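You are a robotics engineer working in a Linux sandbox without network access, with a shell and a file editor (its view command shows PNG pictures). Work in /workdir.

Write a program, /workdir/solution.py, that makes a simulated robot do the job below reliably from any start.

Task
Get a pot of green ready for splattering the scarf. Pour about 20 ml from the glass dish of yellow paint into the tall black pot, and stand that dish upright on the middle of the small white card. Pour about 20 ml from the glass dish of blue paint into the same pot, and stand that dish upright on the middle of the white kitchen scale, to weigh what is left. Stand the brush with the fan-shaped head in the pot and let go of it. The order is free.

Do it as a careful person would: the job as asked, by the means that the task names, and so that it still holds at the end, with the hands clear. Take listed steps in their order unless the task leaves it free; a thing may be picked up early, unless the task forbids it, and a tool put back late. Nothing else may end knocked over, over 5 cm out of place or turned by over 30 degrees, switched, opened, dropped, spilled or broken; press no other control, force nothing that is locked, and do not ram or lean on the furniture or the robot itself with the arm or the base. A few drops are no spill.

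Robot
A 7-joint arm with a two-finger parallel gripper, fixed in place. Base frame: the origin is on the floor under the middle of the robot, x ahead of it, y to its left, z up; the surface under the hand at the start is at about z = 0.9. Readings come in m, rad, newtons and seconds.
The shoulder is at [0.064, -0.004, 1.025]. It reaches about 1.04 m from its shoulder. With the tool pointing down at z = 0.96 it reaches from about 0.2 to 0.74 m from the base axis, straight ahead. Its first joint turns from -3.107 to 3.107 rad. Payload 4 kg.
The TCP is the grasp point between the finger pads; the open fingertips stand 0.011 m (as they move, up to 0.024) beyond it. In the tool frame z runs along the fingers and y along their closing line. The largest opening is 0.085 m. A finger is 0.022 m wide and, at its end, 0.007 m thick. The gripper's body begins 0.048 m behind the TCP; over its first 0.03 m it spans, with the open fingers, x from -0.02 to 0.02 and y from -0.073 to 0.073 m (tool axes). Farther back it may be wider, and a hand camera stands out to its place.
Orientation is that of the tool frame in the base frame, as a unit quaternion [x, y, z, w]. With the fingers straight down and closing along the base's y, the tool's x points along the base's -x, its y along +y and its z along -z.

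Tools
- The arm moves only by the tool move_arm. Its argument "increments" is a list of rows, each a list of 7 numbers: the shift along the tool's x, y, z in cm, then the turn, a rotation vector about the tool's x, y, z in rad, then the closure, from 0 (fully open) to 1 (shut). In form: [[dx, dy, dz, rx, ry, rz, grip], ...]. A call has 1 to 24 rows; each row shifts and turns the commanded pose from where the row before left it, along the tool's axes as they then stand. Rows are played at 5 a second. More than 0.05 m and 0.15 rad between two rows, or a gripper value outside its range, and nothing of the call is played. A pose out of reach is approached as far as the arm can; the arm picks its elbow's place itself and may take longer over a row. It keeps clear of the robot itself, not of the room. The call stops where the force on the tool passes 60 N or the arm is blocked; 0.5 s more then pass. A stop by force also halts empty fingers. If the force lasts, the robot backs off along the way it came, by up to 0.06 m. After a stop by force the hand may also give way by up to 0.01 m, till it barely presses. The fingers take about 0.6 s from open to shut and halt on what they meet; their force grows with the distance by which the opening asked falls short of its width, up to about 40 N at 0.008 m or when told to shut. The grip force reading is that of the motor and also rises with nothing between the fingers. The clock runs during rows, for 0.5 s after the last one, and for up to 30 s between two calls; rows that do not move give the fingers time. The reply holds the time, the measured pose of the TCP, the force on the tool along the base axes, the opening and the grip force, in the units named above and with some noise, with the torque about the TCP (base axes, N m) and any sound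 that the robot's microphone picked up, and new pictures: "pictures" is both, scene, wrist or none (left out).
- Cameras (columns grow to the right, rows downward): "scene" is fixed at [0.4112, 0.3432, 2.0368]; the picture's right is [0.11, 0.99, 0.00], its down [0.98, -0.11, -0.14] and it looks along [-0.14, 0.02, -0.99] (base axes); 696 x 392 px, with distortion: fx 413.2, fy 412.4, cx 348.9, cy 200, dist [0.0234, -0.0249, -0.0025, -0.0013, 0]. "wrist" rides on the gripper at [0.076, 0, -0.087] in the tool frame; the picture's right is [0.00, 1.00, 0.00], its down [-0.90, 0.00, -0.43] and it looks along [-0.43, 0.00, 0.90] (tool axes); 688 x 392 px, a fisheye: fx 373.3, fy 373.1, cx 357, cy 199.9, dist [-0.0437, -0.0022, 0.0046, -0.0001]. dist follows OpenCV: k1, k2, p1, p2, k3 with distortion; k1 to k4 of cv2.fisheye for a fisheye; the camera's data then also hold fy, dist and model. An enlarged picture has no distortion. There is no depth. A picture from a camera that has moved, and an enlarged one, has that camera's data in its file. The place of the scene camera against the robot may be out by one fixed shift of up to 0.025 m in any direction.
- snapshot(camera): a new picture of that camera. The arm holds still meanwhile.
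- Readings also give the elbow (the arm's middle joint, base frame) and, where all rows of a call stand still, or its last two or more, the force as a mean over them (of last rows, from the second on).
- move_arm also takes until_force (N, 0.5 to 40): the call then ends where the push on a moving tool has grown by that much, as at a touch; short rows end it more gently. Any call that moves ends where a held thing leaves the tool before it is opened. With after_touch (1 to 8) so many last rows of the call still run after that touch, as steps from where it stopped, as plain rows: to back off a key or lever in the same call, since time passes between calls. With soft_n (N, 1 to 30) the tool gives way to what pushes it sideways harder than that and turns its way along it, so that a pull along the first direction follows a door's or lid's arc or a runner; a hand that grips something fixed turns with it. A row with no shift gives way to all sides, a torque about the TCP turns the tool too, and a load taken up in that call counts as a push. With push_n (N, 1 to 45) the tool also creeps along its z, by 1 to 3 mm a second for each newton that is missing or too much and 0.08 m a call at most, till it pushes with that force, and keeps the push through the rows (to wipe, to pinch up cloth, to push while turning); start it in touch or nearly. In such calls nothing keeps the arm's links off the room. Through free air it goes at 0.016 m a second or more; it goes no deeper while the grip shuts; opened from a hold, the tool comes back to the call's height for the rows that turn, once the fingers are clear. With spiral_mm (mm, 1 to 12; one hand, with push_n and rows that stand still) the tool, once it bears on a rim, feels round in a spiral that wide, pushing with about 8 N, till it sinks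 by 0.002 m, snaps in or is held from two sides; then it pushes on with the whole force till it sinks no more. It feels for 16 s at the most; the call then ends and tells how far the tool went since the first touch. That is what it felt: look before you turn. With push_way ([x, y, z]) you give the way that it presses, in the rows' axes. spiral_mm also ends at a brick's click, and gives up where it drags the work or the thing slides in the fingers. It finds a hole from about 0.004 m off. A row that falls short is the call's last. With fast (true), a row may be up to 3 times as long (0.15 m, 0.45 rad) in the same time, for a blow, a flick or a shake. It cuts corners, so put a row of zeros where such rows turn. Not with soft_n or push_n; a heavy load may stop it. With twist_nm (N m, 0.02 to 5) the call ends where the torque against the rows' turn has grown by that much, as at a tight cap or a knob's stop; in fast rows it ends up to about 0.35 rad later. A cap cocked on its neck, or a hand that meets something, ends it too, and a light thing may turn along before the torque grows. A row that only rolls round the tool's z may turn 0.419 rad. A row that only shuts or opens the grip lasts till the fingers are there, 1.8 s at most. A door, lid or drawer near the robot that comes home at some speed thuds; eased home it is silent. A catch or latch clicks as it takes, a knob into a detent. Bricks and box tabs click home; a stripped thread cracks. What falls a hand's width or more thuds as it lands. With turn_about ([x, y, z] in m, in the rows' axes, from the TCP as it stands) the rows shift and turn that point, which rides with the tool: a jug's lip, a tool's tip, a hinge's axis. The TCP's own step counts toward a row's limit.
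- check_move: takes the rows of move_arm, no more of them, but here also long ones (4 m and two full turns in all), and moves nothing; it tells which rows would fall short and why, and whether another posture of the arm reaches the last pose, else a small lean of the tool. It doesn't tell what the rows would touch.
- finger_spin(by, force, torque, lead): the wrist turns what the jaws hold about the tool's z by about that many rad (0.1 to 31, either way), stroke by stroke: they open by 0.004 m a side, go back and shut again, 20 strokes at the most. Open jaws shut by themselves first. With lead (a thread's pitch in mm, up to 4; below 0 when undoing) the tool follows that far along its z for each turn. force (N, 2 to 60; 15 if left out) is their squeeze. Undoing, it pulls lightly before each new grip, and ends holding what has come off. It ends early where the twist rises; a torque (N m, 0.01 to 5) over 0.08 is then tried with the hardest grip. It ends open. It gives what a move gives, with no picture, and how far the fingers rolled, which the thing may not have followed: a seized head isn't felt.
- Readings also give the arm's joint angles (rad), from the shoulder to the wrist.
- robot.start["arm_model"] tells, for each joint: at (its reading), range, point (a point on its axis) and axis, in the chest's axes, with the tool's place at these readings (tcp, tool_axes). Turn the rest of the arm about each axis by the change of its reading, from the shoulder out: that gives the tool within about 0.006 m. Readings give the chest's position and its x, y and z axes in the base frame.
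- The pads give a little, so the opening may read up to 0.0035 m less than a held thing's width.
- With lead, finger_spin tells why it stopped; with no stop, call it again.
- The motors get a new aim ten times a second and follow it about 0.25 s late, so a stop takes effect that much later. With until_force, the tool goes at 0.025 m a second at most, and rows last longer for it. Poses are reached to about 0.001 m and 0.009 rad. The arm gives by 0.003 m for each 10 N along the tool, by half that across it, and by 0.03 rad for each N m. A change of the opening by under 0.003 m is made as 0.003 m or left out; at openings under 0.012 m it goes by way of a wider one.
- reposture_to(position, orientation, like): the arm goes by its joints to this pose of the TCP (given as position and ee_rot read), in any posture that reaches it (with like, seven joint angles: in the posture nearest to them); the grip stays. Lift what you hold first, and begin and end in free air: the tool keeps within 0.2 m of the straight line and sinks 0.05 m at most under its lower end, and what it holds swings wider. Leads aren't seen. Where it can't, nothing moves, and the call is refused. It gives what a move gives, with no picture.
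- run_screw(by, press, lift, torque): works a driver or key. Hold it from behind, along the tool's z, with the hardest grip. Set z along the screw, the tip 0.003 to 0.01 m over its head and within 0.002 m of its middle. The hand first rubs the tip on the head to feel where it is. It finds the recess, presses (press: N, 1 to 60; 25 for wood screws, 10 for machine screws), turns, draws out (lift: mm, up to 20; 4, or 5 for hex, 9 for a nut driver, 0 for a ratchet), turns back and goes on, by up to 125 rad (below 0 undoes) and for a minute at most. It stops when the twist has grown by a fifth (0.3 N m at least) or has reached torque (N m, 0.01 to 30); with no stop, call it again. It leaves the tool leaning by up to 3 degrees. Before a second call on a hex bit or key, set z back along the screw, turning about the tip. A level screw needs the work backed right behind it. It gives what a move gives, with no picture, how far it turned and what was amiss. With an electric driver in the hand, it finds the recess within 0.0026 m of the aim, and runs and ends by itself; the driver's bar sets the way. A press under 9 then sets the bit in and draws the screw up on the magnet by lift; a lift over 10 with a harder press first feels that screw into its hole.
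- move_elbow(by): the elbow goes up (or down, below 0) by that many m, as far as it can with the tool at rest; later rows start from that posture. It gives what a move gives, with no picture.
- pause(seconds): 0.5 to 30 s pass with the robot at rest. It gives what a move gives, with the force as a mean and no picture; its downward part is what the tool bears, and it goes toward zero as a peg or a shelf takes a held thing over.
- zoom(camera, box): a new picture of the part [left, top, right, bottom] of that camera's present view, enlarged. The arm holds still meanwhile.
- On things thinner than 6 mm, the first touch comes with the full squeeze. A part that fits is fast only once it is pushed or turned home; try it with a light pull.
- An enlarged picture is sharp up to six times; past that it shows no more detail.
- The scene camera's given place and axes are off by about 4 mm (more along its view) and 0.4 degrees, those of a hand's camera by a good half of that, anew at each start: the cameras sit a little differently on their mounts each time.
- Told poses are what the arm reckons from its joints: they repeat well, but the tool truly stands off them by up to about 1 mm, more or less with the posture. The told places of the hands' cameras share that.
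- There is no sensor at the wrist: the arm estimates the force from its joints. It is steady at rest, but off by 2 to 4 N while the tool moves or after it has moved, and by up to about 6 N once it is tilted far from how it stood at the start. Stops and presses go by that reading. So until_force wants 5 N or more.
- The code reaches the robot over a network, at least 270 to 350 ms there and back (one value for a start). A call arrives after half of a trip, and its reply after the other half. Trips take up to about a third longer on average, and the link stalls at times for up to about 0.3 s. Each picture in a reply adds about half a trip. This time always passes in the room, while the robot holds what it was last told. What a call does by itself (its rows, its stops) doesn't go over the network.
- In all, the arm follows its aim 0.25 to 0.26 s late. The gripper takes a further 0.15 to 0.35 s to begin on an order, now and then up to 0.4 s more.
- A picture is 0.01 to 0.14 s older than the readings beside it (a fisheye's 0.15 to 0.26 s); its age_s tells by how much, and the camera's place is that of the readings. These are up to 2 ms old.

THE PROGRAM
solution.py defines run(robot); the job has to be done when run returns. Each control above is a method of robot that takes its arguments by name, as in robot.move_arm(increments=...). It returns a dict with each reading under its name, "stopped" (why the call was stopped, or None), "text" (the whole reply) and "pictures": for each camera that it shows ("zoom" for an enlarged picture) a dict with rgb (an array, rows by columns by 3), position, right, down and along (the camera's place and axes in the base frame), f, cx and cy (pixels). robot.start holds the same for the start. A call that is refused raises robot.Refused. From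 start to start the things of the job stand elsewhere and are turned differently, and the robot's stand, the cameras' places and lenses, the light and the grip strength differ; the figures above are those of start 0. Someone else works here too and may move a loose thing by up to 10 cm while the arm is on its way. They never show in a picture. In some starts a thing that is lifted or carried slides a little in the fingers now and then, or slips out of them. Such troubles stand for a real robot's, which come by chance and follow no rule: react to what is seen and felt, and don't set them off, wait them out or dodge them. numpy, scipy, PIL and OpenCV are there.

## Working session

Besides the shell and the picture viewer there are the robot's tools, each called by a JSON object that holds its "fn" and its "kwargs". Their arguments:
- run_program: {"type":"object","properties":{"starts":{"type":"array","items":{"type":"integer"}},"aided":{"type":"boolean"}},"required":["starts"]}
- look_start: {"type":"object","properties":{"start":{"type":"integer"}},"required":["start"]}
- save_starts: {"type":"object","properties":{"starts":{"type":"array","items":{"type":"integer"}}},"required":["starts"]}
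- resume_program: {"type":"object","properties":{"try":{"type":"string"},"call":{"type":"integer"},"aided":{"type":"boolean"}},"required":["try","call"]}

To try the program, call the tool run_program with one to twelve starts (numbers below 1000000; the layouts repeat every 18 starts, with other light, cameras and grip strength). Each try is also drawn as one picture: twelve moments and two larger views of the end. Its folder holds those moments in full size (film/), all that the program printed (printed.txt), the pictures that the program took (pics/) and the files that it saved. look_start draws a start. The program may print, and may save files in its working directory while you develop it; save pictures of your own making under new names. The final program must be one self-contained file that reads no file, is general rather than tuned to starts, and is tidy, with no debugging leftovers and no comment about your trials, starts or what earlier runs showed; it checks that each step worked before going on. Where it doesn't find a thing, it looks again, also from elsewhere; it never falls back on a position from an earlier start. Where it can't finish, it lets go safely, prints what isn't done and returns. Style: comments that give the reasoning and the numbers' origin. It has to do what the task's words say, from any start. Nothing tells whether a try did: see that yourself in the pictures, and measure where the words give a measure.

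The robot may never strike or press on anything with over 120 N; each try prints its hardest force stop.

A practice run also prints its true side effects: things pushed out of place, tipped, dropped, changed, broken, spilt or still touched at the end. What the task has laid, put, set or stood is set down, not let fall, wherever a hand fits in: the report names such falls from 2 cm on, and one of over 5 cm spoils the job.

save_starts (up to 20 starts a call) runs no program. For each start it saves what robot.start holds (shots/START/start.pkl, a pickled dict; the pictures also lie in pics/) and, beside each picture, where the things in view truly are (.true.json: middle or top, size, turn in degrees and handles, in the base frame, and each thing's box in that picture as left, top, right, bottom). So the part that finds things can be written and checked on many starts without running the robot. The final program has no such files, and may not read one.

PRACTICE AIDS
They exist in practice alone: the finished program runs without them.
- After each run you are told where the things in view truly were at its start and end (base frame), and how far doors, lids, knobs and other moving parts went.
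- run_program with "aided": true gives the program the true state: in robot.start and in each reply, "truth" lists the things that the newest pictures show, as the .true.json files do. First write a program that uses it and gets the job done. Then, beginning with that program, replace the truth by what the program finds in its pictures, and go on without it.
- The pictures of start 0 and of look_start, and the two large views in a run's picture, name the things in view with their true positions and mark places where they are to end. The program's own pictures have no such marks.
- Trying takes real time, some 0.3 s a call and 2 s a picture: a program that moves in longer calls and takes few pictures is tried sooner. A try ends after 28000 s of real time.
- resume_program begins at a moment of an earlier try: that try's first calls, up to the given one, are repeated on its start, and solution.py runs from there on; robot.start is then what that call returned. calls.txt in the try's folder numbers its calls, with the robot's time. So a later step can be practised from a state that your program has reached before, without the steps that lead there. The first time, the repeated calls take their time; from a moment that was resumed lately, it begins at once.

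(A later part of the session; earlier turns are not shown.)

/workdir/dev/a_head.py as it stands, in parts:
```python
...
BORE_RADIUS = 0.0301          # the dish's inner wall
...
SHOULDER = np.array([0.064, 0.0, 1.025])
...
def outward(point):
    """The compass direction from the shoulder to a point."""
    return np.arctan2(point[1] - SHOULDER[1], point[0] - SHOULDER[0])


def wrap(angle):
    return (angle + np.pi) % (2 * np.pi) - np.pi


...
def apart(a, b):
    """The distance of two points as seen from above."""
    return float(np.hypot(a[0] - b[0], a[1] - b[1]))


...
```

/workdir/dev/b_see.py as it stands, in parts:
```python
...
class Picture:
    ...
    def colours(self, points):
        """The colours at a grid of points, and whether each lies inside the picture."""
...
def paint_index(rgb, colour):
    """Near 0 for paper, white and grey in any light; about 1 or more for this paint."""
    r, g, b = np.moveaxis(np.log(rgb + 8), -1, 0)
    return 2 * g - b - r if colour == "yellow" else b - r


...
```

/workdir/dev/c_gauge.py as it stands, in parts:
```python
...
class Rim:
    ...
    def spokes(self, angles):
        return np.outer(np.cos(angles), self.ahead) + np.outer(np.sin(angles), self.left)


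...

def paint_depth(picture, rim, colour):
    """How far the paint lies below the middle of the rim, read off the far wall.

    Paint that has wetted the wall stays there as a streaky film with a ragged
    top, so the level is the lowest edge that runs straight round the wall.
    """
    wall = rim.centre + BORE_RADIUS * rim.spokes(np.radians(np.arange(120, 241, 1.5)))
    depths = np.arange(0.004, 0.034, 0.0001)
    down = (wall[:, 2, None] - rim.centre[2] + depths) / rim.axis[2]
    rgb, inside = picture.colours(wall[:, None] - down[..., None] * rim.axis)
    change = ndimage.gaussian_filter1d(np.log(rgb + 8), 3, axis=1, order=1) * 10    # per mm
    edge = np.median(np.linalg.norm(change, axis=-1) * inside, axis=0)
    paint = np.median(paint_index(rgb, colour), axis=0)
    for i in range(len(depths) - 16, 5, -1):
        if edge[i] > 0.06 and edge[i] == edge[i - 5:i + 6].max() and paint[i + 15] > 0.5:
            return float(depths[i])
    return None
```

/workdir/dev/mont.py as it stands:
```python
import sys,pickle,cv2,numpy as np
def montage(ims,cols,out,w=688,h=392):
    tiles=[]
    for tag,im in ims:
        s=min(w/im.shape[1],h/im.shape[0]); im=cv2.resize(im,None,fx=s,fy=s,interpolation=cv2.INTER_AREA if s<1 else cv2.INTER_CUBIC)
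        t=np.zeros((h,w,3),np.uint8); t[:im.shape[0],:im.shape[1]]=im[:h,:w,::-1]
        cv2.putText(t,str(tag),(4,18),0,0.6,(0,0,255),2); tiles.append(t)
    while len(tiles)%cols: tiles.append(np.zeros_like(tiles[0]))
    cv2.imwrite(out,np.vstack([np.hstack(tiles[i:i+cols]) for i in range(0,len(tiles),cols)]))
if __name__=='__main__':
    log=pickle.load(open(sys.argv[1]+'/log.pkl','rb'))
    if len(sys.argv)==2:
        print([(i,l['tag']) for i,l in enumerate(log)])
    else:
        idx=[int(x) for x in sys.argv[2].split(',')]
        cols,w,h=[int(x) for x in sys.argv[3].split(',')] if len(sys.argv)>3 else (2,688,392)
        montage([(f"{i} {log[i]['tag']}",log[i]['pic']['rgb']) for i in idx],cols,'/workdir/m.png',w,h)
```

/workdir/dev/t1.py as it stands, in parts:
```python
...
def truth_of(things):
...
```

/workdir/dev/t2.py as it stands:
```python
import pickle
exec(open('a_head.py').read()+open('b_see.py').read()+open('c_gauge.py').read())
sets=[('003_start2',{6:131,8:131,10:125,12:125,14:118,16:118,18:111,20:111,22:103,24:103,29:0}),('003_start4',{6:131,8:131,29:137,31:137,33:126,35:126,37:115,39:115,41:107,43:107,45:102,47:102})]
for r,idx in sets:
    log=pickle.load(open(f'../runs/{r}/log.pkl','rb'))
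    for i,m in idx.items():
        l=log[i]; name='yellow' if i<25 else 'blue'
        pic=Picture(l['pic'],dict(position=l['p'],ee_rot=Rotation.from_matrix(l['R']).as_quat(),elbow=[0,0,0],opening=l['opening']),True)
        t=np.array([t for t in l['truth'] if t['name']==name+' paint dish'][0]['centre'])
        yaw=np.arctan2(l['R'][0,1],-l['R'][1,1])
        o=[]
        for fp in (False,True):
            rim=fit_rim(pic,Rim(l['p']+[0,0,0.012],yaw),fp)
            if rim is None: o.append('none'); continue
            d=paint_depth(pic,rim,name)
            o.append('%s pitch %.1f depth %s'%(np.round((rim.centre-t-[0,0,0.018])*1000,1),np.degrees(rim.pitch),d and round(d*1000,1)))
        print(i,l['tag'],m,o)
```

```bash
cd /workdir; cat dev/e2.py; cat runs/003_start4/printed.txt | cut -c1-260 | head -120; cat dev/k1.py
```

```text
def box_about(pic,P,w):
    u,v=project(pic,P)[0]; h=w
    return [max(0,u-w/2),max(0,v-h/2),min(688,u+w/2),min(392,v+h/2)]
def run(robot):
    A=Arm(robot)
    try: body(robot,A)
    finally: A.save()
def body(robot,A):
    pot=np.array(A.truth['brush pot']['centre']); sc=np.array(A.truth['kitchen scale pan']['top'])
    syaw=np.radians(A.truth['kitchen scale pan']['yaw'])-np.pi/2+2*np.pi
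    disp=sc+0.098*np.array([np.cos(syaw),np.sin(syaw),0])
    L=np.radians(20); first=True
    for name,angs in (('yellow paint dish',(28,34,40,46)),('blue paint dish',(31,37,43,50))):
        d=np.array(A.truth[name]['centre'])
        az=np.arctan2(d[1],d[0]-0.064); R=tool_axes(az,L)
        if first:
            A.note(robot.reposture_to(position=[d[0],d[1],1.12],orientation=list(Rot.from_matrix(R).as_quat()),like=[-az,0.4,0,1.2,0,1.2,0]))
            ys=az-np.radians(100); f=np.array([np.cos(ys),np.sin(ys),0])
            q=d+0.075*f
            A.go([q[0],q[1],1.06],tool_axes(ys,np.radians(-50))); A.go([q[0],q[1],0.955],until_force=8); A.say('side')
            pic=A.snap('wrist','side'); A.snap('wrist','sidez',box_about(pic,d,200))
            A.go([q[0],q[1],1.1]); first=False
        A.go([d[0],d[1],1.12],R)
        pic=A.snap('wrist','high'); d=np.array(A.truth[name]['centre'])
        f=np.array([np.cos(az),np.sin(az),0])
        A.go(np.array([d[0],d[1],0.975])-0.03*f,R)
        pic=A.snap('wrist','hover'); A.snap('wrist','hoverz',box_about(pic,d,220))
        A.go([d[0],d[1],0.975],R)
        A.go([d[0],d[1],0.922],R,v=0.08)
        A.hand(1.0); A.note(robot.pause(seconds=1))
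        A.snap('wrist','grip'); A.snap('wrist','gripz',[220,112,500,392])
        A.go([d[0],d[1],1.08],R,v=0.1)
        R2=tool_axes(syaw-np.radians(25),L)
        def weigh(tag):
            az2=np.arctan2(sc[1],sc[0]-0.064)
            A.go([sc[0],sc[1],1.08],tool_axes(az2+1.2,L),v=0.15)
            A.go([sc[0],sc[1],0.948],R2,v=0.1)
            A.go([sc[0],sc[1],0.936],R2,v=0.01,until_force=5); A.say('set')
            A.hand(0.0); A.note(robot.pause(seconds=2))
            pic=A.snap('wrist',tag); A.snap('wrist',tag+'z',[220,112,500,392])
            print(A.truth[name])
            A.hand(1.0)
            A.go([sc[0],sc[1],1.08],R2,v=0.1)
        weigh('w0')
        azp=np.arctan2(pot[1],pot[0]-0.064)+np.radians(100)
        lip=np.array([0.0345,0,0.014])
        R3=tool_axes(azp,L); lipT=tool_axes(0,L).T@lip
        fw=np.array([np.cos(azp),np.sin(azp),0])
        for ang in angs:
            tgt=np.array([pot[0],pot[1],1.075])+0.006*fw
            A.go(tgt,R3,pivot=lipT,v=0.12,w=0.5)
            A.go(tgt,tool_axes(azp,L-np.radians(ang)),pivot=lipT,w=0.2); A.say('tilt')
            A.note(robot.pause(seconds=5)); A.say('tilt'); A.snap('wrist','tilt%d'%ang); print(A.truth[name])
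            A.go(tgt,R3,pivot=lipT,w=0.4)
            A.note(robot.pause(seconds=3)); A.snap('wrist','back%d'%ang,[220,112,500,392])
            weigh('w%d'%ang)
        if name[0]=='y':
            c=np.array(A.truth['blank gift card']['centre']); Rc=tool_axes(np.arctan2(c[1],c[0]-0.064),L)
            A.go([pot[0],pot[1],1.1],tool_axes(azp-1.2,L),v=0.15)
            A.go([c[0],c[1],1.08],Rc,v=0.15); A.go([c[0],c[1],0.93],Rc,v=0.1); A.go([c[0],c[1],0.918],Rc,v=0.01,until_force=5); A.say('card')
            A.hand(0.0); A.go([c[0],c[1],1.12],Rc)
side 21.3 [0.551, -0.1561, 0.955] [-0.524, 0.738, 0.244, 0.347] F [1.8, 0.5, -0.9] op 0.085 0.1 q [-0.579, 0.789, 0.307, 1.375, -0.946, 1.597, -0.777]
stopped stopped in row 9: the force on the tool changed by as much as was asked; the commanded pose now lies on the row's line, as far along as the tool got
set 59.6 [0.4985, 0.3702, 0.9415] [0.211, 0.962, 0.035, -0.168] F [1.4, 1.0, -0.2] op 0.0679 31.4 q [0.351, 0.918, -0.527, 0.908, 0.098, 1.539, 1.977]
{'name': 'yellow paint dish', 'centre': [0.499, 0.37, 0.936], 'size': [0.069, 0.069, 0.036], 'yaw': -108.0, 'tilt': 0, 'foot_top_z': [0.918, 0.954]}
stopped stopped in row 7: the held thing left the tool; the commanded pose is now the measured one
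tilt 79.5 [0.5778, 0.0053, 1.0779] [0.615, 0.785, -0.043, 0.055] F [-0.3, 0.5, -0.2] op 0.0 24.6 q [-0.063, 0.503, -0.279, 1.119, 0.272, 1.531, 1.618]
tilt 85.3 [0.578, 0.0052, 1.0791] [0.616, 0.785, -0.043, 0.055] F [0.2, 0.7, 0.3] op 0.0 24.3 q [-0.063, 0.503, -0.279, 1.115, 0.272, 1.534, 1.618]
{'name': 'yellow paint dish', 'centre': [0.5, 0.371, 0.936], 'size': [0.069, 0.069, 0.036], 'yaw': -101.0, 'tilt': 0, 'foot_top_z': [0.918, 0.954]}
stopped stopped in row 5: the force on the tool changed by as much as was asked; the commanded pose now lies on the row's line, as far along as the tool got
set 102.7 [0.4982, 0.3701, 0.9509] [0.214, 0.961, 0.037, -0.17] F [0.6, 1.1, 0.2] op 0.0 23.3 q [0.332, 0.92, -0.581, 0.894, 0.131, 1.559, 1.951]
{'name': 'yellow paint dish', 'centre': [0.504, 0.372, 0.936], 'size': [0.069, 0.069, 0.036], 'yaw': -101.0, 'tilt': 0, 'foot_top_z': [0.918, 0.954]}
stopped stopped in row 3: the held thing left the tool; the commanded pose is now the measured one
tilt 132.0 [0.5778, 0.0053, 1.0828] [0.613, 0.781, -0.075, 0.094] F [-0.8, 0.6, 0.2] op 0.0331 15.5 q [-0.017, 0.497, -0.305, 1.134, 0.386, 1.538, 1.543]
tilt 137.8 [0.5778, 0.0053, 1.0828] [0.613, 0.781, -0.075, 0.094] F [-0.8, 0.6, 0.2] op 0.0331 15.4 q [-0.019, 0.497, -0.305, 1.134, 0.386, 1.538, 1.543]
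{'name': 'yellow paint dish', 'centre': [0.511, 0.384, 0.936], 'size': [0.069, 0.069, 0.036], 'yaw': -83.0, 'tilt': 0, 'foot_top_z': [0.918, 0.954]}
stopped stopped in row 5: the force on the tool changed by as much as was asked; the commanded pose now lies on the row's line, as far along as the tool got
set 155.4 [0.4987, 0.3697, 0.9511] [0.209, 0.962, 0.042, -0.17] F [-0.4, 1.4, -0.1] op 0.0331 15.7 q [0.314, 0.927, -0.621, 0.897, 0.155, 1.555, 1.948]
{'name': 'yellow paint dish', 'centre': [0.513, 0.393, 0.936], 'size': [0.069, 0.069, 0.036], 'yaw': -94.0, 'tilt': 0, 'foot_top_z': [0.918, 0.954]}
tilt 179.3 [0.5767, 0.006, 1.0863] [0.609, 0.774, -0.108, 0.136] F [-0.7, -0.7, -1.0] op 0.0062 32.7 q [0.035, 0.492, -0.321, 1.164, 0.497, 1.543, 1.464]
tilt 185.1 [0.5768, 0.0059, 1.0865] [0.609, 0.774, -0.108, 0.136] F [-0.7, -0.8, -0.9] op 0.0062 32.3 q [0.033, 0.492, -0.321, 1.164, 0.497, 1.543, 1.464]
{'name': 'yellow paint dish', 'centre': [0.608, 0.006, 1.07], 'size': [0.069, 0.069, 0.036], 'yaw': -139.0, 'tilt': 34, 'foot_top_z': [1.028, 1.113]}
stopped stopped in row 6: the force on the tool changed by as much as was asked; the commanded pose now lies on the row's line, as far along as the tool got
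set 203.4 [0.4982, 0.3701, 0.9548] [0.216, 0.962, 0.046, -0.16] F [-0.2, -0.1, 0.7] op 0.0062 32.3 q [0.302, 0.909, -0.648, 0.925, 0.178, 1.529, 1.92]
{'name': 'yellow paint dish', 'centre': [0.507, 0.399, 0.936], 'size': [0.069, 0.069, 0.036], 'yaw': -81.0, 'tilt': 0, 'foot_top_z': [0.918, 0.954]}
tilt 227.6 [0.5775, 0.0083, 1.09] [0.601, 0.767, -0.14, 0.175] F [-1.3, 0.9, -1.0] op 0.0059 31.4 q [0.096, 0.501, -0.321, 1.182, 0.599, 1.562, 1.396]
tilt 233.4 [0.5774, 0.0082, 1.0901] [0.601, 0.767, -0.14, 0.175] F [-1.3, 0.8, -1.1] op 0.0059 32.3 q [0.096, 0.499, -0.321, 1.182, 0.599, 1.562, 1.396]
{'name': 'yellow paint dish', 'centre': [0.609, 0.005, 1.072], 'size': [0.069, 0.069, 0.036], 'yaw': -138.0, 'tilt': 37, 'foot_top_z': [1.029, 1.116]}
stopped stopped in row 7: the force on the tool changed by as much as was asked; the commanded pose now lies on the row's line, as far along as the tool got
set 252.2 [0.5, 0.3705, 0.9611] [0.212, 0.964, 0.051, -0.155] F [0.3, -0.4, 2.3] op 0.0055 31.3 q [0.295, 0.904, -0.667, 0.923, 0.192, 1.531, 1.92]
{'name': 'yellow paint dish', 'centre': [0.507, 0.401, 0.936], 'size': [0.069, 0.069, 0.036], 'yaw': -79.0, 'tilt': 0, 'foot_top_z': [0.918, 0.954]}
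stopped stopped in row 7: the force on the tool changed by as much as was asked; the commanded pose now lies on the row's line, as far along as the tool got
card 279.7 [0.5049, -0.264, 0.9442] [0.948, -0.263, 0.173, 0.048] F [-2.2, 0.8, 1.2] op 0.0062 32.8 q [-0.469, 0.37, 0.091, 1.824, -0.063, 0.59, 0.052]
stopped stopped in row 9: the force on the tool changed by as much as was asked; the commanded pose now lies on the row's line, as far along as the tool got
set 314.1 [0.4983, 0.3698, 0.9408] [0.209, 0.963, 0.037, -0.169] F [0.6, -0.1, 0.1] op 0.0679 32.7 q [0.267, 0.976, -0.791, 0.909, 0.302, 1.555, 1.869]
{'name': 'blue paint dish', 'centre': [0.499, 0.37, 0.936], 'size': [0.069, 0.069, 0.036], 'yaw': -48.0, 'tilt': 0, 'foot_top_z': [0.918, 0.954]}
tilt 335.5 [0.5778, 0.0058, 1.0805] [0.612, 0.785, -0.06, 0.075] F [-1.3, 1.4, -1.2] op 0.0659 27.4 q [-0.173, 0.539, -0.559, 1.119, 0.466, 1.573, 1.492]
tilt 341.3 [0.5778, 0.0057, 1.0806] [0.612, 0.785, -0.06, 0.075] F [-1.3, 1.4, -1.1] op 0.0659 27.4 q [-0.173, 0.539, -0.559, 1.119, 0.466, 1.573, 1.492]
{'name': 'blue paint dish', 'centre': [0.579, 0.003, 1.077], 'size': [0.069, 0.069, 0.036], 'yaw': -93.0, 'tilt': 30, 'foot_top_z': [1.04, 1.114]}
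stopped stopped in row 9: the force on the tool changed by as much as was asked; the commanded pose now lies on the row's line, as far along as the tool got
set 359.5 [0.4985, 0.3701, 0.9402] [0.211, 0.962, 0.037, -0.167] F [0.4, 0.2, 0.7] op 0.0659 26.6 q [0.271, 0.972, -0.777, 0.913, 0.293, 1.548, 1.869]
{'name': 'blue paint dish', 'centre': [0.498, 0.37, 0.936], 'size': [0.069, 0.069, 0.036], 'yaw': -40.0, 'tilt': 0, 'foot_top_z': [0.918, 0.954]}
tilt 382.6 [0.5778, 0.0061, 1.0855] [0.608, 0.78, -0.091, 0.117] F [-0.9, 0.6, -0.5] op 0.0659 32.4 q [-0.098, 0.522, -0.522, 1.147, 0.548, 1.573, 1.438]
tilt 388.4 [0.5777, 0.0061, 1.0852] [0.607, 0.78, -0.092, 0.118] F [-1.7, 0.8, 0.1] op 0.0659 32.8 q [-0.096, 0.522, -0.522, 1.147, 0.548, 1.574, 1.438]
{'name': 'blue paint dish', 'centre': [0.578, 0.004, 1.081], 'size': [0.069, 0.069, 0.036], 'yaw': -94.0, 'tilt': 37, 'foot_top_z': [1.042, 1.121]}
stopped stopped in row 10: the force on the tool changed by as much as was asked; the commanded pose now lies on the row's line, as far along as the tool got
set 407.2 [0.4988, 0.3701, 0.9405] [0.213, 0.962, 0.038, -0.169] F [0.6, 1.0, -0.1] op 0.0659 32.5 q [0.269, 0.969, -0.77, 0.915, 0.283, 1.545, 1.873]
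{'name': 'blue paint dish', 'centre': [0.498, 0.37, 0.936], 'size': [0.069, 0.069, 0.036], 'yaw': -40.0, 'tilt': 0, 'foot_top_z': [0.918, 0.954]}
tilt 430.9 [0.5761, 0.0074, 1.0883] [0.603, 0.772, -0.123, 0.157] F [-2.0, -0.2, -0.9] op 0.0659 32.5 q [-0.017, 0.511, -0.478, 1.178, 0.623, 1.578, 1.381]
tilt 436.7 [0.5761, 0.0074, 1.0884] [0.603, 0.772, -0.123, 0.157] F [-2.0, -0.1, -0.9] op 0.0659 32.6 q [-0.017, 0.511, -0.478, 1.176, 0.623, 1.578, 1.381]
{'name': 'blue paint dish', 'centre': [0.577, 0.005, 1.085], 'size': [0.069, 0.069, 0.036], 'yaw': -96.0, 'tilt': 43, 'foot_top_z': [1.043, 1.127]}
stopped stopped in row 8: the force on the tool changed by as much as was asked; the commanded pose now lies on the row's line, as far along as the tool got
set 455.6 [0.498, 0.3695, 0.9398] [0.213, 0.962, 0.036, -0.168] F [0.3, 1.2, -0.1] op 0.0659 32.3 q [0.267, 0.976, -0.787, 0.915, 0.3, 1.55, 1.862]
{'name': 'blue paint dish', 'centre': [0.497, 0.37, 0.936], 'size': [0.069, 0.069, 0.036], 'yaw': -40.0, 'tilt': 0, 'foot_top_z': [0.918, 0.954]}
tilt 480.7 [0.5765, 0.01, 1.0929] [0.597, 0.76, -0.156, 0.205] F [-2.6, -0.3, -1.1] op 0.0659 32.8 q [0.056, 0.517, -0.466, 1.208, 0.73, 1.599, 1.299]
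tilt 486.5 [0.5765, 0.01, 1.0928] [0.597, 0.76, -0.156, 0.205] F [-2.6, -0.2, -1.0] op 0.0659 31.7 q [0.056, 0.517, -0.466, 1.208, 0.73, 1.599, 1.299]
{'name': 'blue paint dish', 'centre': [0.576, 0.011, 1.093], 'size': [0.069, 0.069, 0.036], 'yaw': -99.0, 'tilt': 49, 'foot_top_z': [1.049, 1.137]}
set 506.1 [0.4979, 0.37, 0.9381] [0.214, 0.962, 0.036, -0.168] F [-1.3, 0.8, 1.5] op 0.0659 32.9 q [0.267, 0.974, -0.784, 0.92, 0.297, 1.541, 1.861]
{'name': 'blue paint dish', 'centre': [0.498, 0.37, 0.936], 'size': [0.069, 0.069, 0.036], 'yaw': -40.0, 'tilt': 0, 'foot_top_z': [0.918, 0.954]}
import numpy as np
from lib0 import tool_axes
U,F,T=0.4208,0.3143,0.3095
def feas(tcp,R):
    W=tcp-T*R[:,2]-np.array([0,0,1.025]); d=np.linalg.norm(W)
    if d>U+F-0.002 or d<0.25: return d,9
    a=(U*U-F*F+d*d)/(2*d); h=np.sqrt(U*U-a*a); w=W/d
    up=np.array([0,0,1])-w*w[2]; up/=np.linalg.norm(up); E=a*w+h*up
    return d,np.arccos((W-E)@R[:,2]/F)
r=np.radians
print('pour')
lip=tool_axes(0,r(20)).T@np.array([0.0345,0,0.006])
for rel in (60,75,90,100,110):
    o=[]
    for rs in (0.33,0.4,0.5,0.57,0.62,0.67):
        v=np.array([feas(np.array([rs,0,1.073])-tool_axes(r(rel),r(20-t))@lip,tool_axes(r(rel),r(20-t))) for t in range(0,62,4)])
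        o.append('%.2f-%.2f/%.2f'%(v[:,0].min(),v[:,0].max(),v[:,1].max()))
    print(rel,o)
print('brush')
L=r(12); head=np.array([0,0,0.019])+0.155*np.array([np.cos(L),0,np.sin(L)])
for r0,r1,end in ((60,115,-66),(90,90,-66),(90,130,-66),(110,130,-66),(120,120,-66),(90,150,-66)):
    o=[]
    for rs in (0.38,0.45,0.5,0.57,0.62):
        v=[]
        P=np.array([rs,0,0]); f=np.array([np.cos(r(r0)),np.sin(r(r0)),0])
        h0=P+0.1*f+[0,0,1.10]; h1=P+[0,0,1.05]
        for u in np.linspace(0,1,15):
            R=tool_axes(r(r0+(r1-r0)*u),r(12+(end-12)*u)); v.append(feas(h0+(h1-h0)*u-R@head,R))
        for z in (1.0,0.95,0.91): v.append(feas(P+[0,0,z]-R@head,R))
        v=np.array(v); o.append('%.2f-%.2f/%.2f'%(v[:,0].min(),v[:,0].max(),v[:,1].max()))
    print(r0,r1,end,o)
```

```bash
cd /workdir/dev; python3 t3.py; python3 t1.py 2>&1 | cut -c1-200
```

```text
s  0 yel   -2   10   0 1.00 | blu   -7   16   0 1.00 | pot   -4   12   0 0.98 | car   -2    5   0 0.90 | sca  -10   17   0 0.82 | bru   -8   13   0 1.74 4.0s
s  1 yel   13   -2   0 1.00 | blu   11   -1   0 1.00 | pot   12   -1   0 0.97 | car   17   -6   0 0.92 | sca   10   -2   0 0.93 | bru  -37   60   1 1.14 4.3s
s  2 yel    8   11   0 1.00 | blu    5   13   0 1.00 | pot    6   11   0 0.97 | car   12    9   0 0.72 | sca    2   13   0 0.89 | bru    5   12   1 1.90 4.1s
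s  3 yel    3   -4   0 1.00 | blu   -2    2   0 1.00 | pot    3   -1   0 0.96 | car    4   -7   0 0.83 | sca   -3    4   0 0.73 | bru    3   -7   0 1.50 4.0s
s  4 yel  -13    6   0 1.00 | blu  -13   12   0 1.00 | pot  -13    9   0 0.98 | car  -16    2   0 0.91 | sca  -12   14   0 0.90 | bru  -16    6  -0 1.92 3.8s
s  5 yel    4    6   0 1.00 | blu    2    8   0 1.00 | pot    4    5   0 0.95 | car    5    4   0 0.78 | sca    2    6   0 0.90 | bru   -1    5   0 1.88 4.0s
s  6 yel    0    2   0 1.00 | blu   -2    8   0 1.00 | pot   -1    5   0 0.98 | car    2   -1   0 0.88 | sca   -2    8   0 0.69 | bru   -3   -0  -0 1.88 4.5s
s  7 yel  -11   -6   0 1.00 | blu ---------------- | pot  -13   -3   0 0.78 | car  -10  -12   0 0.73 | sca  -17    6   0 0.65 | bru  -35    8 -179 1.29 4.1s
s  8 yel    7   -4   0 1.00 | blu    5   -3   0 0.97 | pot    7   -5   0 0.96 | car    9   -6   0 0.94 | sca    7   -4   0 0.81 | bru    7   -7  -1 2.15 4.4s
s  9 yel   -6  -11   0 1.00 | blu  -12   -5   0 1.00 | pot   -7   -9   0 0.96 | car   -6  -15   0 0.84 | sca  -12   -7   0 0.79 | bru  -11  -12  -0 1.79 4.5s
s 10 yel    7   -2   0 0.75 | blu    2   -2   0 1.00 | pot    6   -3   0 0.99 | car ---------------- | sca    1    0   0 0.87 | bru  -44   30 -179 1.46 4.1s
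s 11 yel  -11    7   0 1.00 | blu  -15    9   0 0.99 | pot  -13    7   0 0.97 | car  -11    5   0 0.90 | sca  -16   10   0 0.88 | bru   -1  -10 180 1.35 4.4s
s 12 yel   -2   16   0 1.00 | blu   -5   20   0 0.99 | pot   -4   17   0 0.96 | car   -2   13   0 0.95 | sca   -5   19   0 0.95 | bru   -4   14   0 1.36 4.4s
s 13 yel  -17   -8   0 1.00 | blu  -20   -6   0 0.99 | pot  -17   -8   0 0.98 | car  -16  -11   0 0.92 | sca  -21   -7   0 0.87 | bru  -17  -11   0 1.82 4.4s
s 14 yel   -5    5   0 1.00 | blu  -10    9   0 1.00 | pot   -6    6   0 0.99 | car   -5    4   0 0.90 | sca  -13   12   0 0.87 | bru   -6    2   0 1.57 4.0s
s 15 yel    3   -8   0 1.00 | blu   -0   -3   0 0.99 | pot    4   -6   0 0.97 | car    5   -9   0 0.97 | sca    1   -4   0 0.89 | bru    1   -8   0 2.24 4.1s
s 16 yel   -8    6   0 1.00 | blu   -8    9   0 0.99 | pot   -8    5   0 0.94 | car   -7    4   0 0.91 | sca   -8    7   0 0.90 | bru  -12    9   0 1.93 4.4s
s 17 yel   13  -10   0 1.00 | blu    9   -8   0 1.00 | pot   13   -9   0 0.98 | car   14  -12   0 0.87 | sca    9   -8   0 0.87 | bru    9   -8   0 1.67 4.8s
w  0 yel ---------------- | blu   -1   11   0 0.99 | pot    1    8   0 0.92 | car    2    5   0 0.66 | sca ---------------- | bru   -2    8  -0 1.97 3.4s
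w  1 yel   -1   -1   0 0.99 | blu   -1    2   0 0.99 | pot   -1   -0   0 0.68 | car ---------------- | sca ---------------- | bru ---------------- 3.0s
w  2 yel   -4   -4   0 0.72 | blu   -1   -2   0 0.97 | pot   -1   -3   0 0.72 | car ---------------- | sca ---------------- | bru   -2   -0   0 1.83 3.4s
w  3 yel    3   -1   0 1.00 | blu    1    2   0 1.00 | pot    2    0   0 0.81 | car ---------------- | sca ---------------- | bru    2   -2   0 1.60 2.9s
w  4 yel    1    0   0 0.99 | blu ---------------- | pot    1    2   0 0.58 | car   -4    0   0 0.67 | sca   -2    2   0 0.85 | bru   -2    0   0 1.85 3.3s
w  5 yel ---------------- | blu    1    0   0 0.97 | pot    1    4   0 0.84 | car   -1    2   0 0.94 | sca ---------------- | bru   -2    3   0 2.08 3.0s
w  6 yel   -1    2   0 0.97 | blu    1   -0   0 0.99 | pot   -3    3   0 0.82 | car   -4   10   0 0.77 | sca    1   -1   0 0.90 | bru   -1    3  -1 1.59 2.9s
w  7 yel   -2   -5   0 0.82 | blu   -2   -4   0 1.00 | pot   -3   -4   0 0.94 | car ---------------- | sca ---------------- | bru   -6   -3   1 1.70 2.9s
w  8 yel   -4    0   0 1.00 | blu    0    1   0 0.98 | pot   -1    0   0 0.59 | car -326  708   0 0.63 | sca   -2   -1   0 0.80 | bru ---------------- 2.9s
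w  9 yel ---------------- | blu   -0  -11   0 0.86 | pot   -1   -2   0 0.65 | car   -4   -4   0 0.78 | sca ---------------- | bru    0   -3   0 1.68 3.0s
w 10 yel    5   -2   0 1.00 | blu ---------------- | pot    4   -3   0 0.96 | car    3   -2   0 0.86 | sca ---------------- | bru ---------------- 3.2s
w 11 yel   -1    2   0 0.95 | blu   -4    2   0 0.60 | pot   -4    2   0 0.87 | car ---------------- | sca ---------------- | bru ---------------- 2.8s
w 12 yel   -2    1   0 0.93 | blu ---------------- | pot   -4   -1   0 0.85 | car   -6    3   0 0.72 | sca   -3   -4   0 0.71 | bru ---------------- 3.1s
w 13 yel ---------------- | blu   -1   -5   0 0.98 | pot    0    1   0 0.84 | car   -2   -1   0 0.91 | sca ---------------- | bru    1   -1   1 1.89 3.1s
w 14 yel ---------------- | blu   -4  -12   0 0.83 | pot   -2   -1   0 0.72 | car ---------------- | sca ---------------- | bru ---------------- 3.1s
w 15 yel    1   -0   0 0.98 | blu    1    1   0 0.98 | pot    4    1   0 0.64 | car    0   -1   0 0.92 | sca    2   -2   0 0.73 | bru   -1   -0   0 1.65 3.4s
w 16 yel   -2   -7   0 0.95 | blu   -1   -0   0 0.98 | pot ---------------- | car   -3   -5   0 0.67 | sca ---------------- | bru   -6    1  -0 2.07 3.4s
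w 17 yel    0   -3   0 0.96 | blu    0   -3   0 0.97 | pot   -1   -3   0 0.57 | car ---------------- | sca    0   -6   0 0.71 | bru ---------------- 2.9s
```

View /workdir/m.png

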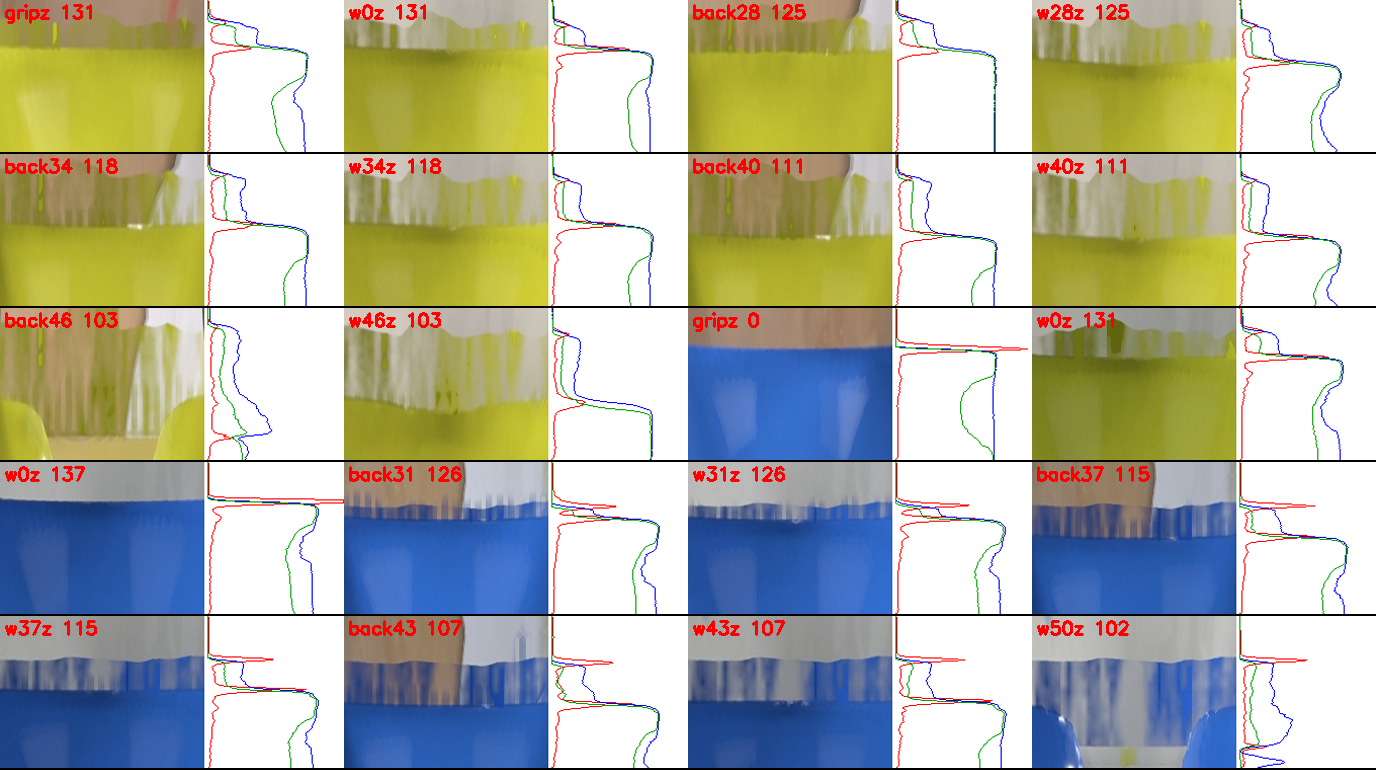

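View /workdir/start0/pics/000_scene.png

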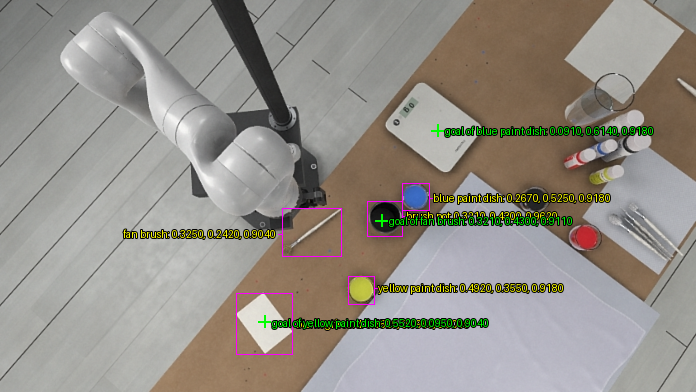

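```bash
cd /workdir/dev; python3 - <<'E'
s=open('c_gauge.py').read()
i=s.index('def paint_depth')
s=s[:i]+'''def paint_depth(picture, rim, colour):
    """How far the paint lies below the middle of the rim, read off the far wall.

    Paint that has wetted the wall stays there as a streaky film with half the
    colour at most, so the level is where the colour comes to its full strength.
    """
    wall = rim.centre + BORE_RADIUS * rim.spokes(np.radians(np.arange(120, 241, 1.0)))
    depths = np.arange(0.004, 0.034, 0.0001)
    down = (wall[:, 2, None] - rim.centre[2] + depths) / rim.axis[2]
    rgb, inside = picture.colours(wall[:, None] - down[..., None] * rim.axis)
    paint = np.percentile(paint_index(rgb, colour) * inside, 35, axis=0)
    if paint.max() < 0.75:
        return None           # too little is left to cover the floor
    return float(depths[np.argmax(paint > 0.68 * paint.max())])
'''
open('c_gauge.py','w').write(s)
E
python3 t2.py; cat ../runs/004_start0/printed.txt | cut -c1-240; cat ../runs/002_start0/printed.txt | cut -c1-240 | head -40
```

```text
6 gripz 131 ['[-2.8 -0.5 -4. ] pitch 0.0 depth 13.6', '[-2.6 -0.4 -4.3] pitch 1.2 depth 13.5']
8 w0z 131 ['[-0.3  0.6 -4.1] pitch 0.0 depth 13.9', '[-0.3  0.6 -4.1] pitch 0.2 depth 13.9']
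10 back28 125 ['[-0.9  0.2 -4.5] pitch 0.0 depth 14.3', '[-1.5  0.5 -4.9] pitch 2.5 depth 13.9']
12 w28z 125 ['[-0.8  0.5 -4.1] pitch 0.0 depth 16.6', '[-0.8  0.5 -4.1] pitch 0.3 depth 16.6']
14 back34 118 ['[-0.7 -0.1 -4.2] pitch 0.0 depth 18.3', '[-1.2  0.2 -4.6] pitch 2.3 depth 18.2']
16 w34z 118 ['[ 0.  -0.  -3.8] pitch 0.0 depth 18.1', '[ 0.  -0.  -3.9] pitch 0.2 depth 18.2']
18 back40 111 ['[-1.  -0.1 -3.6] pitch 0.0 depth 20.2', '[-1.2 -0.  -3.9] pitch 1.5 depth 20.3']
20 w40z 111 ['[-0.   0.5 -3.9] pitch 0.0 depth 20.6', '[-0.1  0.5 -4. ] pitch 0.4 depth 20.6']
22 back46 103 ['[-1.2  0.6 -3.8] pitch 0.0 depth None', '[-1.6  0.8 -4.7] pitch 4.5 depth None']
24 w46z 103 ['[-0.9  0.6 -3.8] pitch 0.0 depth 23.5', '[-0.9  0.6 -3.9] pitch 0.3 depth 23.7']
29 gripz 0 ['[-2.5 -1.6 -4.4] pitch 0.0 depth 12.3', '[-2.5 -1.5 -4.3] pitch -0.2 depth 12.3']
6 gripz 131 ['[-1.9 -3.2  2.7] pitch 0.0 depth 13.5', '[-1.7 -3.2  2.3] pitch 1.7 depth 13.4']
8 w0z 131 ['[1.1 0.8 2.7] pitch 0.0 depth 13.7', '[1.1 0.8 2.7] pitch 0.3 depth 13.7']
29 gripz 137 ['[-1.  -3.4  2.4] pitch 0.0 depth 12.3', '[-0.9 -3.4  2.7] pitch -0.6 depth 12.3']
31 w0z 137 ['[0.2 1.  2.5] pitch 0.0 depth 12.1', '[0.1 1.1 2.5] pitch 0.6 depth 12.0']
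33 back31 126 ['[ 1.  -1.4  2.2] pitch 0.0 depth 15.3', '[ 1.  -1.4  2.2] pitch -0.0 depth 15.3']
35 w31z 126 ['[0.8 1.5 2.5] pitch 0.0 depth 15.3', '[0.8 1.5 2.5] pitch -0.0 depth 15.3']
37 back37 115 ['[ 1.3 -1.5  2.5] pitch 0.0 depth 18.9', '[ 1.3 -1.4  2.3] pitch 0.5 depth 19.0']
39 w37z 115 ['[1.2 1.4 2.4] pitch 0.0 depth 18.8', '[1.2 1.4 2.4] pitch 0.1 depth 18.8']
41 back43 107 ['[ 1.8 -1.2  2.8] pitch 0.0 depth 21.7', '[ 1.8 -1.2  2.9] pitch -0.4 depth 21.6']
43 w43z 107 ['[1.1 1.1 2.6] pitch 0.0 depth 20.9', '[1.  1.1 2.5] pitch 0.7 depth 21.0']
45 back50 102 ['[ 1.6 -0.9  2.5] pitch 0.0 depth None', '[ 1.6 -0.9  2.7] pitch -0.4 depth None']
47 w50z 102 ['[0.7 1.2 2.6] pitch 0.0 depth None', '[0.7 1.2 2.6] pitch 0.2 depth None']
{'name': 'fan brush', 'centre': [0.325, 0.242, 0.904], 'size': [0.189, 0.037, 0.008], 'yaw': -59.0, 'tilt': 1, 'foot_top_z': [0.899, 0.909]}
h1 7.8 [0.4203, 0.36, 1.4504] [-0.706, -0.001, 0.001, 0.708] F [1.5, -0.3, 0.9] op 0.0851 0.1 q [0.038, 0.124, -0.115, 1.428, -1.555, 1.421, -0.021]
h2 13.7 [0.4202, 0.3601, 1.45] [-0.499, 0.501, 0.499, 0.501] F [2.4, 0.1, 1.1] op 0.0851 0.0 q [0.035, 0.12, -0.119, 1.429, -1.552, 1.414, -1.593]
look 20.0 [0.3252, 0.2419, 1.1002] [0.917, 0.36, 0.162, -0.064] F [-0.5, 3.4, 0.8] op 0.0851 0.0 q [0.312, -0.136, -0.351, 1.859, -0.084, 1.065, 0.108]
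over 26.5 [0.2942, 0.293, 1.0796] [0.865, -0.491, 0.091, 0.052] F [0.1, 2.0, 0.6] op 0.0344 0.1 q [0.604, 0.272, -0.585, 1.503, 0.314, 1.543, -2.243]
low 29.5 [0.2909, 0.2977, 0.9428] [0.865, -0.49, 0.091, 0.052] F [0.9, 0.5, 2.2] op 0.0344 0.1 q [0.668, 0.403, -0.529, 1.798, 0.403, 1.154, -2.4]
stopped stopped in row 22: the force on the tool changed by as much as was asked; the commanded pose now lies on the row's line, as far along as the tool got
touch 35.0 [0.2919, 0.2979, 0.9251] [0.865, -0.491, 0.091, 0.052] F [0.3, 1.3, 2.0] op 0.0344 0.0 q [0.681, 0.428, -0.513, 1.826, 0.421, 1.105, -2.423]
touch 36.9 [0.2919, 0.2979, 0.9251] [0.866, -0.49, 0.091, 0.052] F [0.6, 1.7, 1.3] op 0.0344 0.1 q [0.681, 0.428, -0.515, 1.826, 0.421, 1.103, -2.423]
off 40.0 [0.2917, 0.2976, 0.9276] [0.866, -0.49, 0.091, 0.052] F [0.0, 1.4, 0.1] op 0.0344 0.0 q [0.679, 0.424, -0.515, 1.824, 0.417, 1.11, -2.417]
grip 41.8 [0.2917, 0.2977, 0.9276] [0.866, -0.49, 0.091, 0.052] F [0.0, 1.3, 0.2] op 0.0056 37.3 q [0.679, 0.424, -0.515, 1.824, 0.417, 1.11, -2.417]
{'name': 'fan brush', 'centre': [0.325, 0.242, 0.904], 'size': [0.189, 0.037, 0.008], 'yaw': -59.0, 'tilt': 1, 'foot_top_z': [0.899, 0.909]}
up 45.9 [0.2917, 0.2981, 1.1282] [0.865, -0.491, 0.091, 0.052] F [1.3, 1.7, -1.1] op 0.0056 37.2 q [0.672, 0.257, -0.522, 1.354, 0.295, 1.688, -2.203]
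{'name': 'fan brush', 'centre': [0.324, 0.243, 1.104], 'size': [0.189, 0.037, 0.008], 'yaw': -59.0, 'tilt': 1, 'foot_top_z': [1.099, 1.109]}
turned 51.4 [0.313, 0.4151, 1.2296] [0.955, -0.293, 0.048, 0.009] F [0.6, -0.1, -0.9] op 0.0056 37.0 q [1.119, 0.511, 0.101, 0.576, 0.054, 2.051, -1.602]
[0.4419028  0.32836286 1.1933697 ]
{'name': 'fan brush', 'centre': [0.364, 0.381, 1.199], 'size': [0.189, 0.037, 0.008], 'yaw': -34.0, 'tilt': 7, 'foot_top_z': [1.183, 1.214]}
{'name': 'fan brush', 'centre': [0.305, 0.44, 1.061], 'size': [0.189, 0.037, 0.008], 'yaw': -31.0, 'tilt': 79, 'foot_top_z': [0.967, 1.154]}
stopped stopped in row 16: the force on the tool changed by as much as was asked; the commanded pose now lies on the row's line, as far along as the tool got
bottom 66.7 [0.3233, 0.4284, 1.0683] [0.809, -0.219, -0.525, -0.146] F [1.3, 1.5, 3.0] op 0.0056 37.9 q [0.218, 0.862, -0.613, 1.208, -0.623, 1.604, -1.155]
[0.33637882 0.42184584 0.90943563]
{'name': 'fan brush', 'centre': [0.316, 0.433, 1.001], 'size': [0.189, 0.037, 0.008], 'yaw': -30.0, 'tilt': 78, 'foot_top_z': [0.907, 1.094]}
{'name': 'fan brush', 'centre': [0.303, 0.44, 0.996], 'size': [0.189, 0.037, 0.008], 'yaw': -29.0, 'tilt': 68, 'foot_top_z': [0.907, 1.086]}
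{'name': 'fan brush', 'centre': [0.303, 0.44, 0.996], 'size': [0.189, 0.037, 0.008], 'yaw': -29.0, 'tilt': 68, 'foot_top_z': [0.907, 1.086]}
{'name': 'fan brush', 'centre': [0.303, 0.44, 0.996], 'size': [0.189, 0.037, 0.008], 'yaw': -29.0, 'tilt': 68, 'foot_top_z': [0.907, 1.086]}
[{'name': 'yellow paint dish', 'centre': [0.492, 0.355, 0.918], 'size': [0.069, 0.069, 0.036], 'yaw': -130.0, 'tilt': 0, 'foot_top_z': [0.9, 0.936]}, {'name': 'brush pot', 'centre': [0.321, 0.43, 0.962], 'size': [0.08, 0.08, 0.125], 'yaw': 
clock: 8.6
position: [0.4917, 0.355, 1.1198]
ee_rot: [0.926, 0.335, 0.164, -0.059]
ft_force: [0.6, 1.4, 2.3]
moment: [-0.36, 0.16, -0.12]
opening: 0.0851
gripper_force: 0.1
joint angles: [0.175, 0.452, -0.853, 1.253, 0.435, 1.243, -0.293]
elbow: [0.2381, 0.0241, 1.4049]
chest position: [0.0001, 0.0, 1.0249]
chest axes: [[1.0, 0.0, 0.0], [0.0, 1.0, 0.0], [0.0, 0.0, 1.0]]
rep 8.6 [0.4917, 0.355, 1.1198] [0.926, 0.335, 0.164, -0.059] F [0.6, 1.4, 2.3] op 0.0851 0.1 q [0.175, 0.452, -0.853, 1.253, 0.435, 1.243, -0.293]
hover 11.5 [0.4923, 0.356, 0.9846] [0.927, 0.332, 0.164, -0.059] F [0.3, -0.1, 4.7] op 0.0851 0.0 q [0.187, 0.536, -0.78, 1.578, 0.552, 0.871, -0.438]
{'position': array([0.5234, 0.381 , 1.0928]), 'right': array([ 0.6339, -0.7735, -0.0019]), 'down': array([-0.7699, -0.631 ,  0.0956]), 'along': array([-0.0751, -0.0591, -0.9955]), 'f': 758.6, 'cx': 341.1, 'cy': 227.8, 'age_s': 0.181, 'rgb':
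down 14.6 [0.4912, 0.3537, 0.9221] [0.926, 0.335, 0.163, -0.06] F [-1.2, 1.4, 2.5] op 0.0851 0.1 q [0.23, 0.595, -0.696, 1.689, 0.632, 0.702, -0.511]
clock: 17.1
position: [0.4915, 0.3539, 0.9232]
ee_rot: [0.926, 0.335, 0.163, -0.06]
ft_force: [-1.2, 1.3, 4.3]
mean force: [-1.36, 1.26, 3.41]
moment: [-0.39, -0.13, -0.2]
opening: 0.0672
gripper_force: 39.2
joint angles: [0.229, 0.593, -0.698, 1.688, 0.63, 0.703, -0.508]
elbow: [0.2869, 0.046, 1.376]
joints allow a turn about the tool's z of: [4.014, -4.014]
chest position: [0.0001, 0.0, 1.0249]
chest axes: [[1.0, 0.0, 0.0], [0.0, 1.0, 0.0], [0.0, 0.0, 1.0]]
up 20.9 [0.4914, 0.3555, 1.0801] [0.927, 0.335, 0.161, -0.057] F [0.8, 0.9, -2.5] op 0.0672 39.3 q [0.175, 0.466, -0.833, 1.356, 0.454, 1.138, -0.325]
{'name': 'yellow paint dish', 'centre': [0.493, 0.356, 1.075], 'size': [0.069, 0.069, 0.036], 'yaw': -130.0, 'tilt': 0, 'foot_top_z': [1.056, 1.093]}
stopped stopped in row 9: the force on the tool changed by as much as was asked; the commanded pose now lies on the row's line, as far along as the tool got
clock: 33.5
position: [0.0907, 0.6149, 0.9411]
ee_rot: [0.712, 0.68, 0.125, -0.121]
ft_force: [2.9, 1.8, 3.6]
moment: [-0.58, 0.32, 0.02]
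opening: 0.0672
gripper_force: 40.3
joint angles: [1.038, 0.749, -0.874, 1.445, 0.778, 0.915, -0.55]
```

```bash
cd /workdir/dev; python3 - <<'E'
import pickle,numpy as np,json
from mont import montage
ims=[]
for i in (0,3,5,7,9,10,13,14,16):
    s=pickle.load(open(f'../shots/{i}/start.pkl','rb'))
    ims.append((i,s['pictures']['scene']['rgb']))
montage(ims,3,'../m.png',560,316)
exec(open('t1.py').read().split("if __name__")[0])
for i in range(18):
    T=truth_of(json.load(open(f'../shots/{i}/pics/000_scene.true.json'))['things'])
    print(i,' | '.join('%s r%.2f az%4.0f'%(k[:3],apart(v[0],SHOULDER),np.degrees(outward(v[0])))+(' rel%4.0f'%np.degrees(wrap(v[1]-outward(v[0]))) if k in('brush','scale') else '') for k,v in T.items()))
s=pickle.load(open(f'../shots/0/start.pkl','rb')); print(s['arm_model']); print(s.keys())
E
```

```text
0 yel r0.56 az  40 | blu r0.56 az  69 | pot r0.50 az  59 | car r0.50 az  11 | sca r0.60 az  89 rel -44 | bru r0.36 az  43 rel-102
1 yel r0.56 az  30 | blu r0.50 az  60 | pot r0.54 az  42 | car r0.58 az  -5 | sca r0.54 az  81 rel -36 | bru r0.39 az  57 rel  70
2 yel r0.52 az  38 | blu r0.56 az  65 | pot r0.49 az  52 | car r0.43 az   9 | sca r0.57 az  85 rel -40 | bru r0.36 az  49 rel-114
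3 yel r0.50 az  36 | blu r0.56 az  72 | pot r0.52 az  52 | car r0.53 az   7 | sca r0.60 az  89 rel -44 | bru r0.38 az  37 rel 101
4 yel r0.52 az  -9 | blu r0.55 az  19 | pot r0.51 az   4 | car r0.51 az -31 | sca r0.56 az  42 rel -42 | bru r0.34 az   8 rel  92
5 yel r0.52 az  25 | blu r0.47 az  65 | pot r0.47 az  46 | car r0.50 az  -2 | sca r0.50 az  84 rel -39 | bru r0.36 az  25 rel -53
6 yel r0.41 az -19 | blu r0.47 az  27 | pot r0.39 az   9 | car r0.60 az -46 | sca r0.52 az  45 rel -45 | bru r0.28 az -16 rel 110
7 yel r0.53 az  28 | blu r0.51 az  62 | pot r0.46 az  47 | car r0.57 az  -6 | sca r0.54 az  81 rel -36 | bru r0.33 az  50 rel -89
8 yel r0.54 az  38 | blu r0.52 az  69 | pot r0.51 az  58 | car r0.58 az  -4 | sca r0.57 az  85 rel -40 | bru r0.41 az  23 rel  95
9 yel r0.56 az  31 | blu r0.52 az  64 | pot r0.54 az  47 | car r0.60 az  10 | sca r0.54 az  81 rel -36 | bru r0.33 az  49 rel  82
10 yel r0.48 az  31 | blu r0.45 az  72 | pot r0.45 az  49 | car r0.45 az  13 | sca r0.53 az  89 rel -44 | bru r0.34 az  42 rel -78
11 yel r0.53 az  28 | blu r0.50 az  65 | pot r0.52 az  47 | car r0.50 az   1 | sca r0.57 az  85 rel -40 | bru r0.34 az  40 rel  88
12 yel r0.57 az -11 | blu r0.51 az  15 | pot r0.49 az  -1 | car r0.68 az -40 | sca r0.57 az  34 rel -34 | bru r0.43 az -21 rel 179
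13 yel r0.60 az  37 | blu r0.60 az  61 | pot r0.57 az  50 | car r0.69 az   8 | sca r0.61 az  82 rel -37 | bru r0.40 az  41 rel 126
14 yel r0.58 az  33 | blu r0.53 az  65 | pot r0.58 az  45 | car r0.63 az  19 | sca r0.61 az  82 rel -37 | bru r0.44 az  19 rel 144
15 yel r0.54 az  25 | blu r0.53 az  63 | pot r0.54 az  39 | car r0.61 az  14 | sca r0.58 az  78 rel -33 | bru r0.41 az  40 rel -61
16 yel r0.57 az  33 | blu r0.61 az  62 | pot r0.57 az  51 | car r0.53 az  10 | sca r0.61 az  82 rel -37 | bru r0.44 az  58 rel-119
17 yel r0.53 az  33 | blu r0.58 az  67 | pot r0.53 az  51 | car r0.54 az  10 | sca r0.57 az  85 rel -40 | bru r0.37 az  56 rel-130
{'at': [0.81036, 0.07662, 0.0548, 1.16588, -0.00279, 1.89892, 2.38778], 'range': [[-3.05433, 3.05433], [-2.19911, 2.19911], [-3.05433, 3.05433], [0.03491, 2.53073], [-3.05433, 3.05433], [-2.04204, 2.04204], [-3.05433, 3.05433]], 'point': [[0.06, 0.0, -0.1284], [0.0639, -0.0037, 0.0], [0.0796, 0.0036, 0.2098], [0.0863, 0.0199, 0.4195], [0.2254, 0.16, 0.4867], [0.2981, 0.229, 0.5209], [0.2982, 0.229, 0.3534]], 'axis': [[0.0, 0.0, 1.0], [-0.7245, 0.6892, 0.0], [-0.0527, -0.0554, -0.9971], [-0.6858, 0.7278, -0.0042], [-0.688, -0.6501, -0.3225], [-0.6864, 0.7272, -0.0016], [-0.0013, 0.001, 1.0]], 'slides': [False, False, False, False, False, False, False], 'tcp': [0.2984, 0.2288, 0.2114], 'tool_axes': [[-1.0, -0.0027, -0.0013], [-0.0027, 1.0, -0.001], [0.0013, -0.001, -1.0]]}
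dict_keys(['stopped', 'text', 'clock', 'position', 'ee_rot', 'ft_force', 'moment', 'opening', 'gripper_force', 'joint angles', 'elbow', 'chest position', 'chest axes', 'pictures', 'arm_model'])
```

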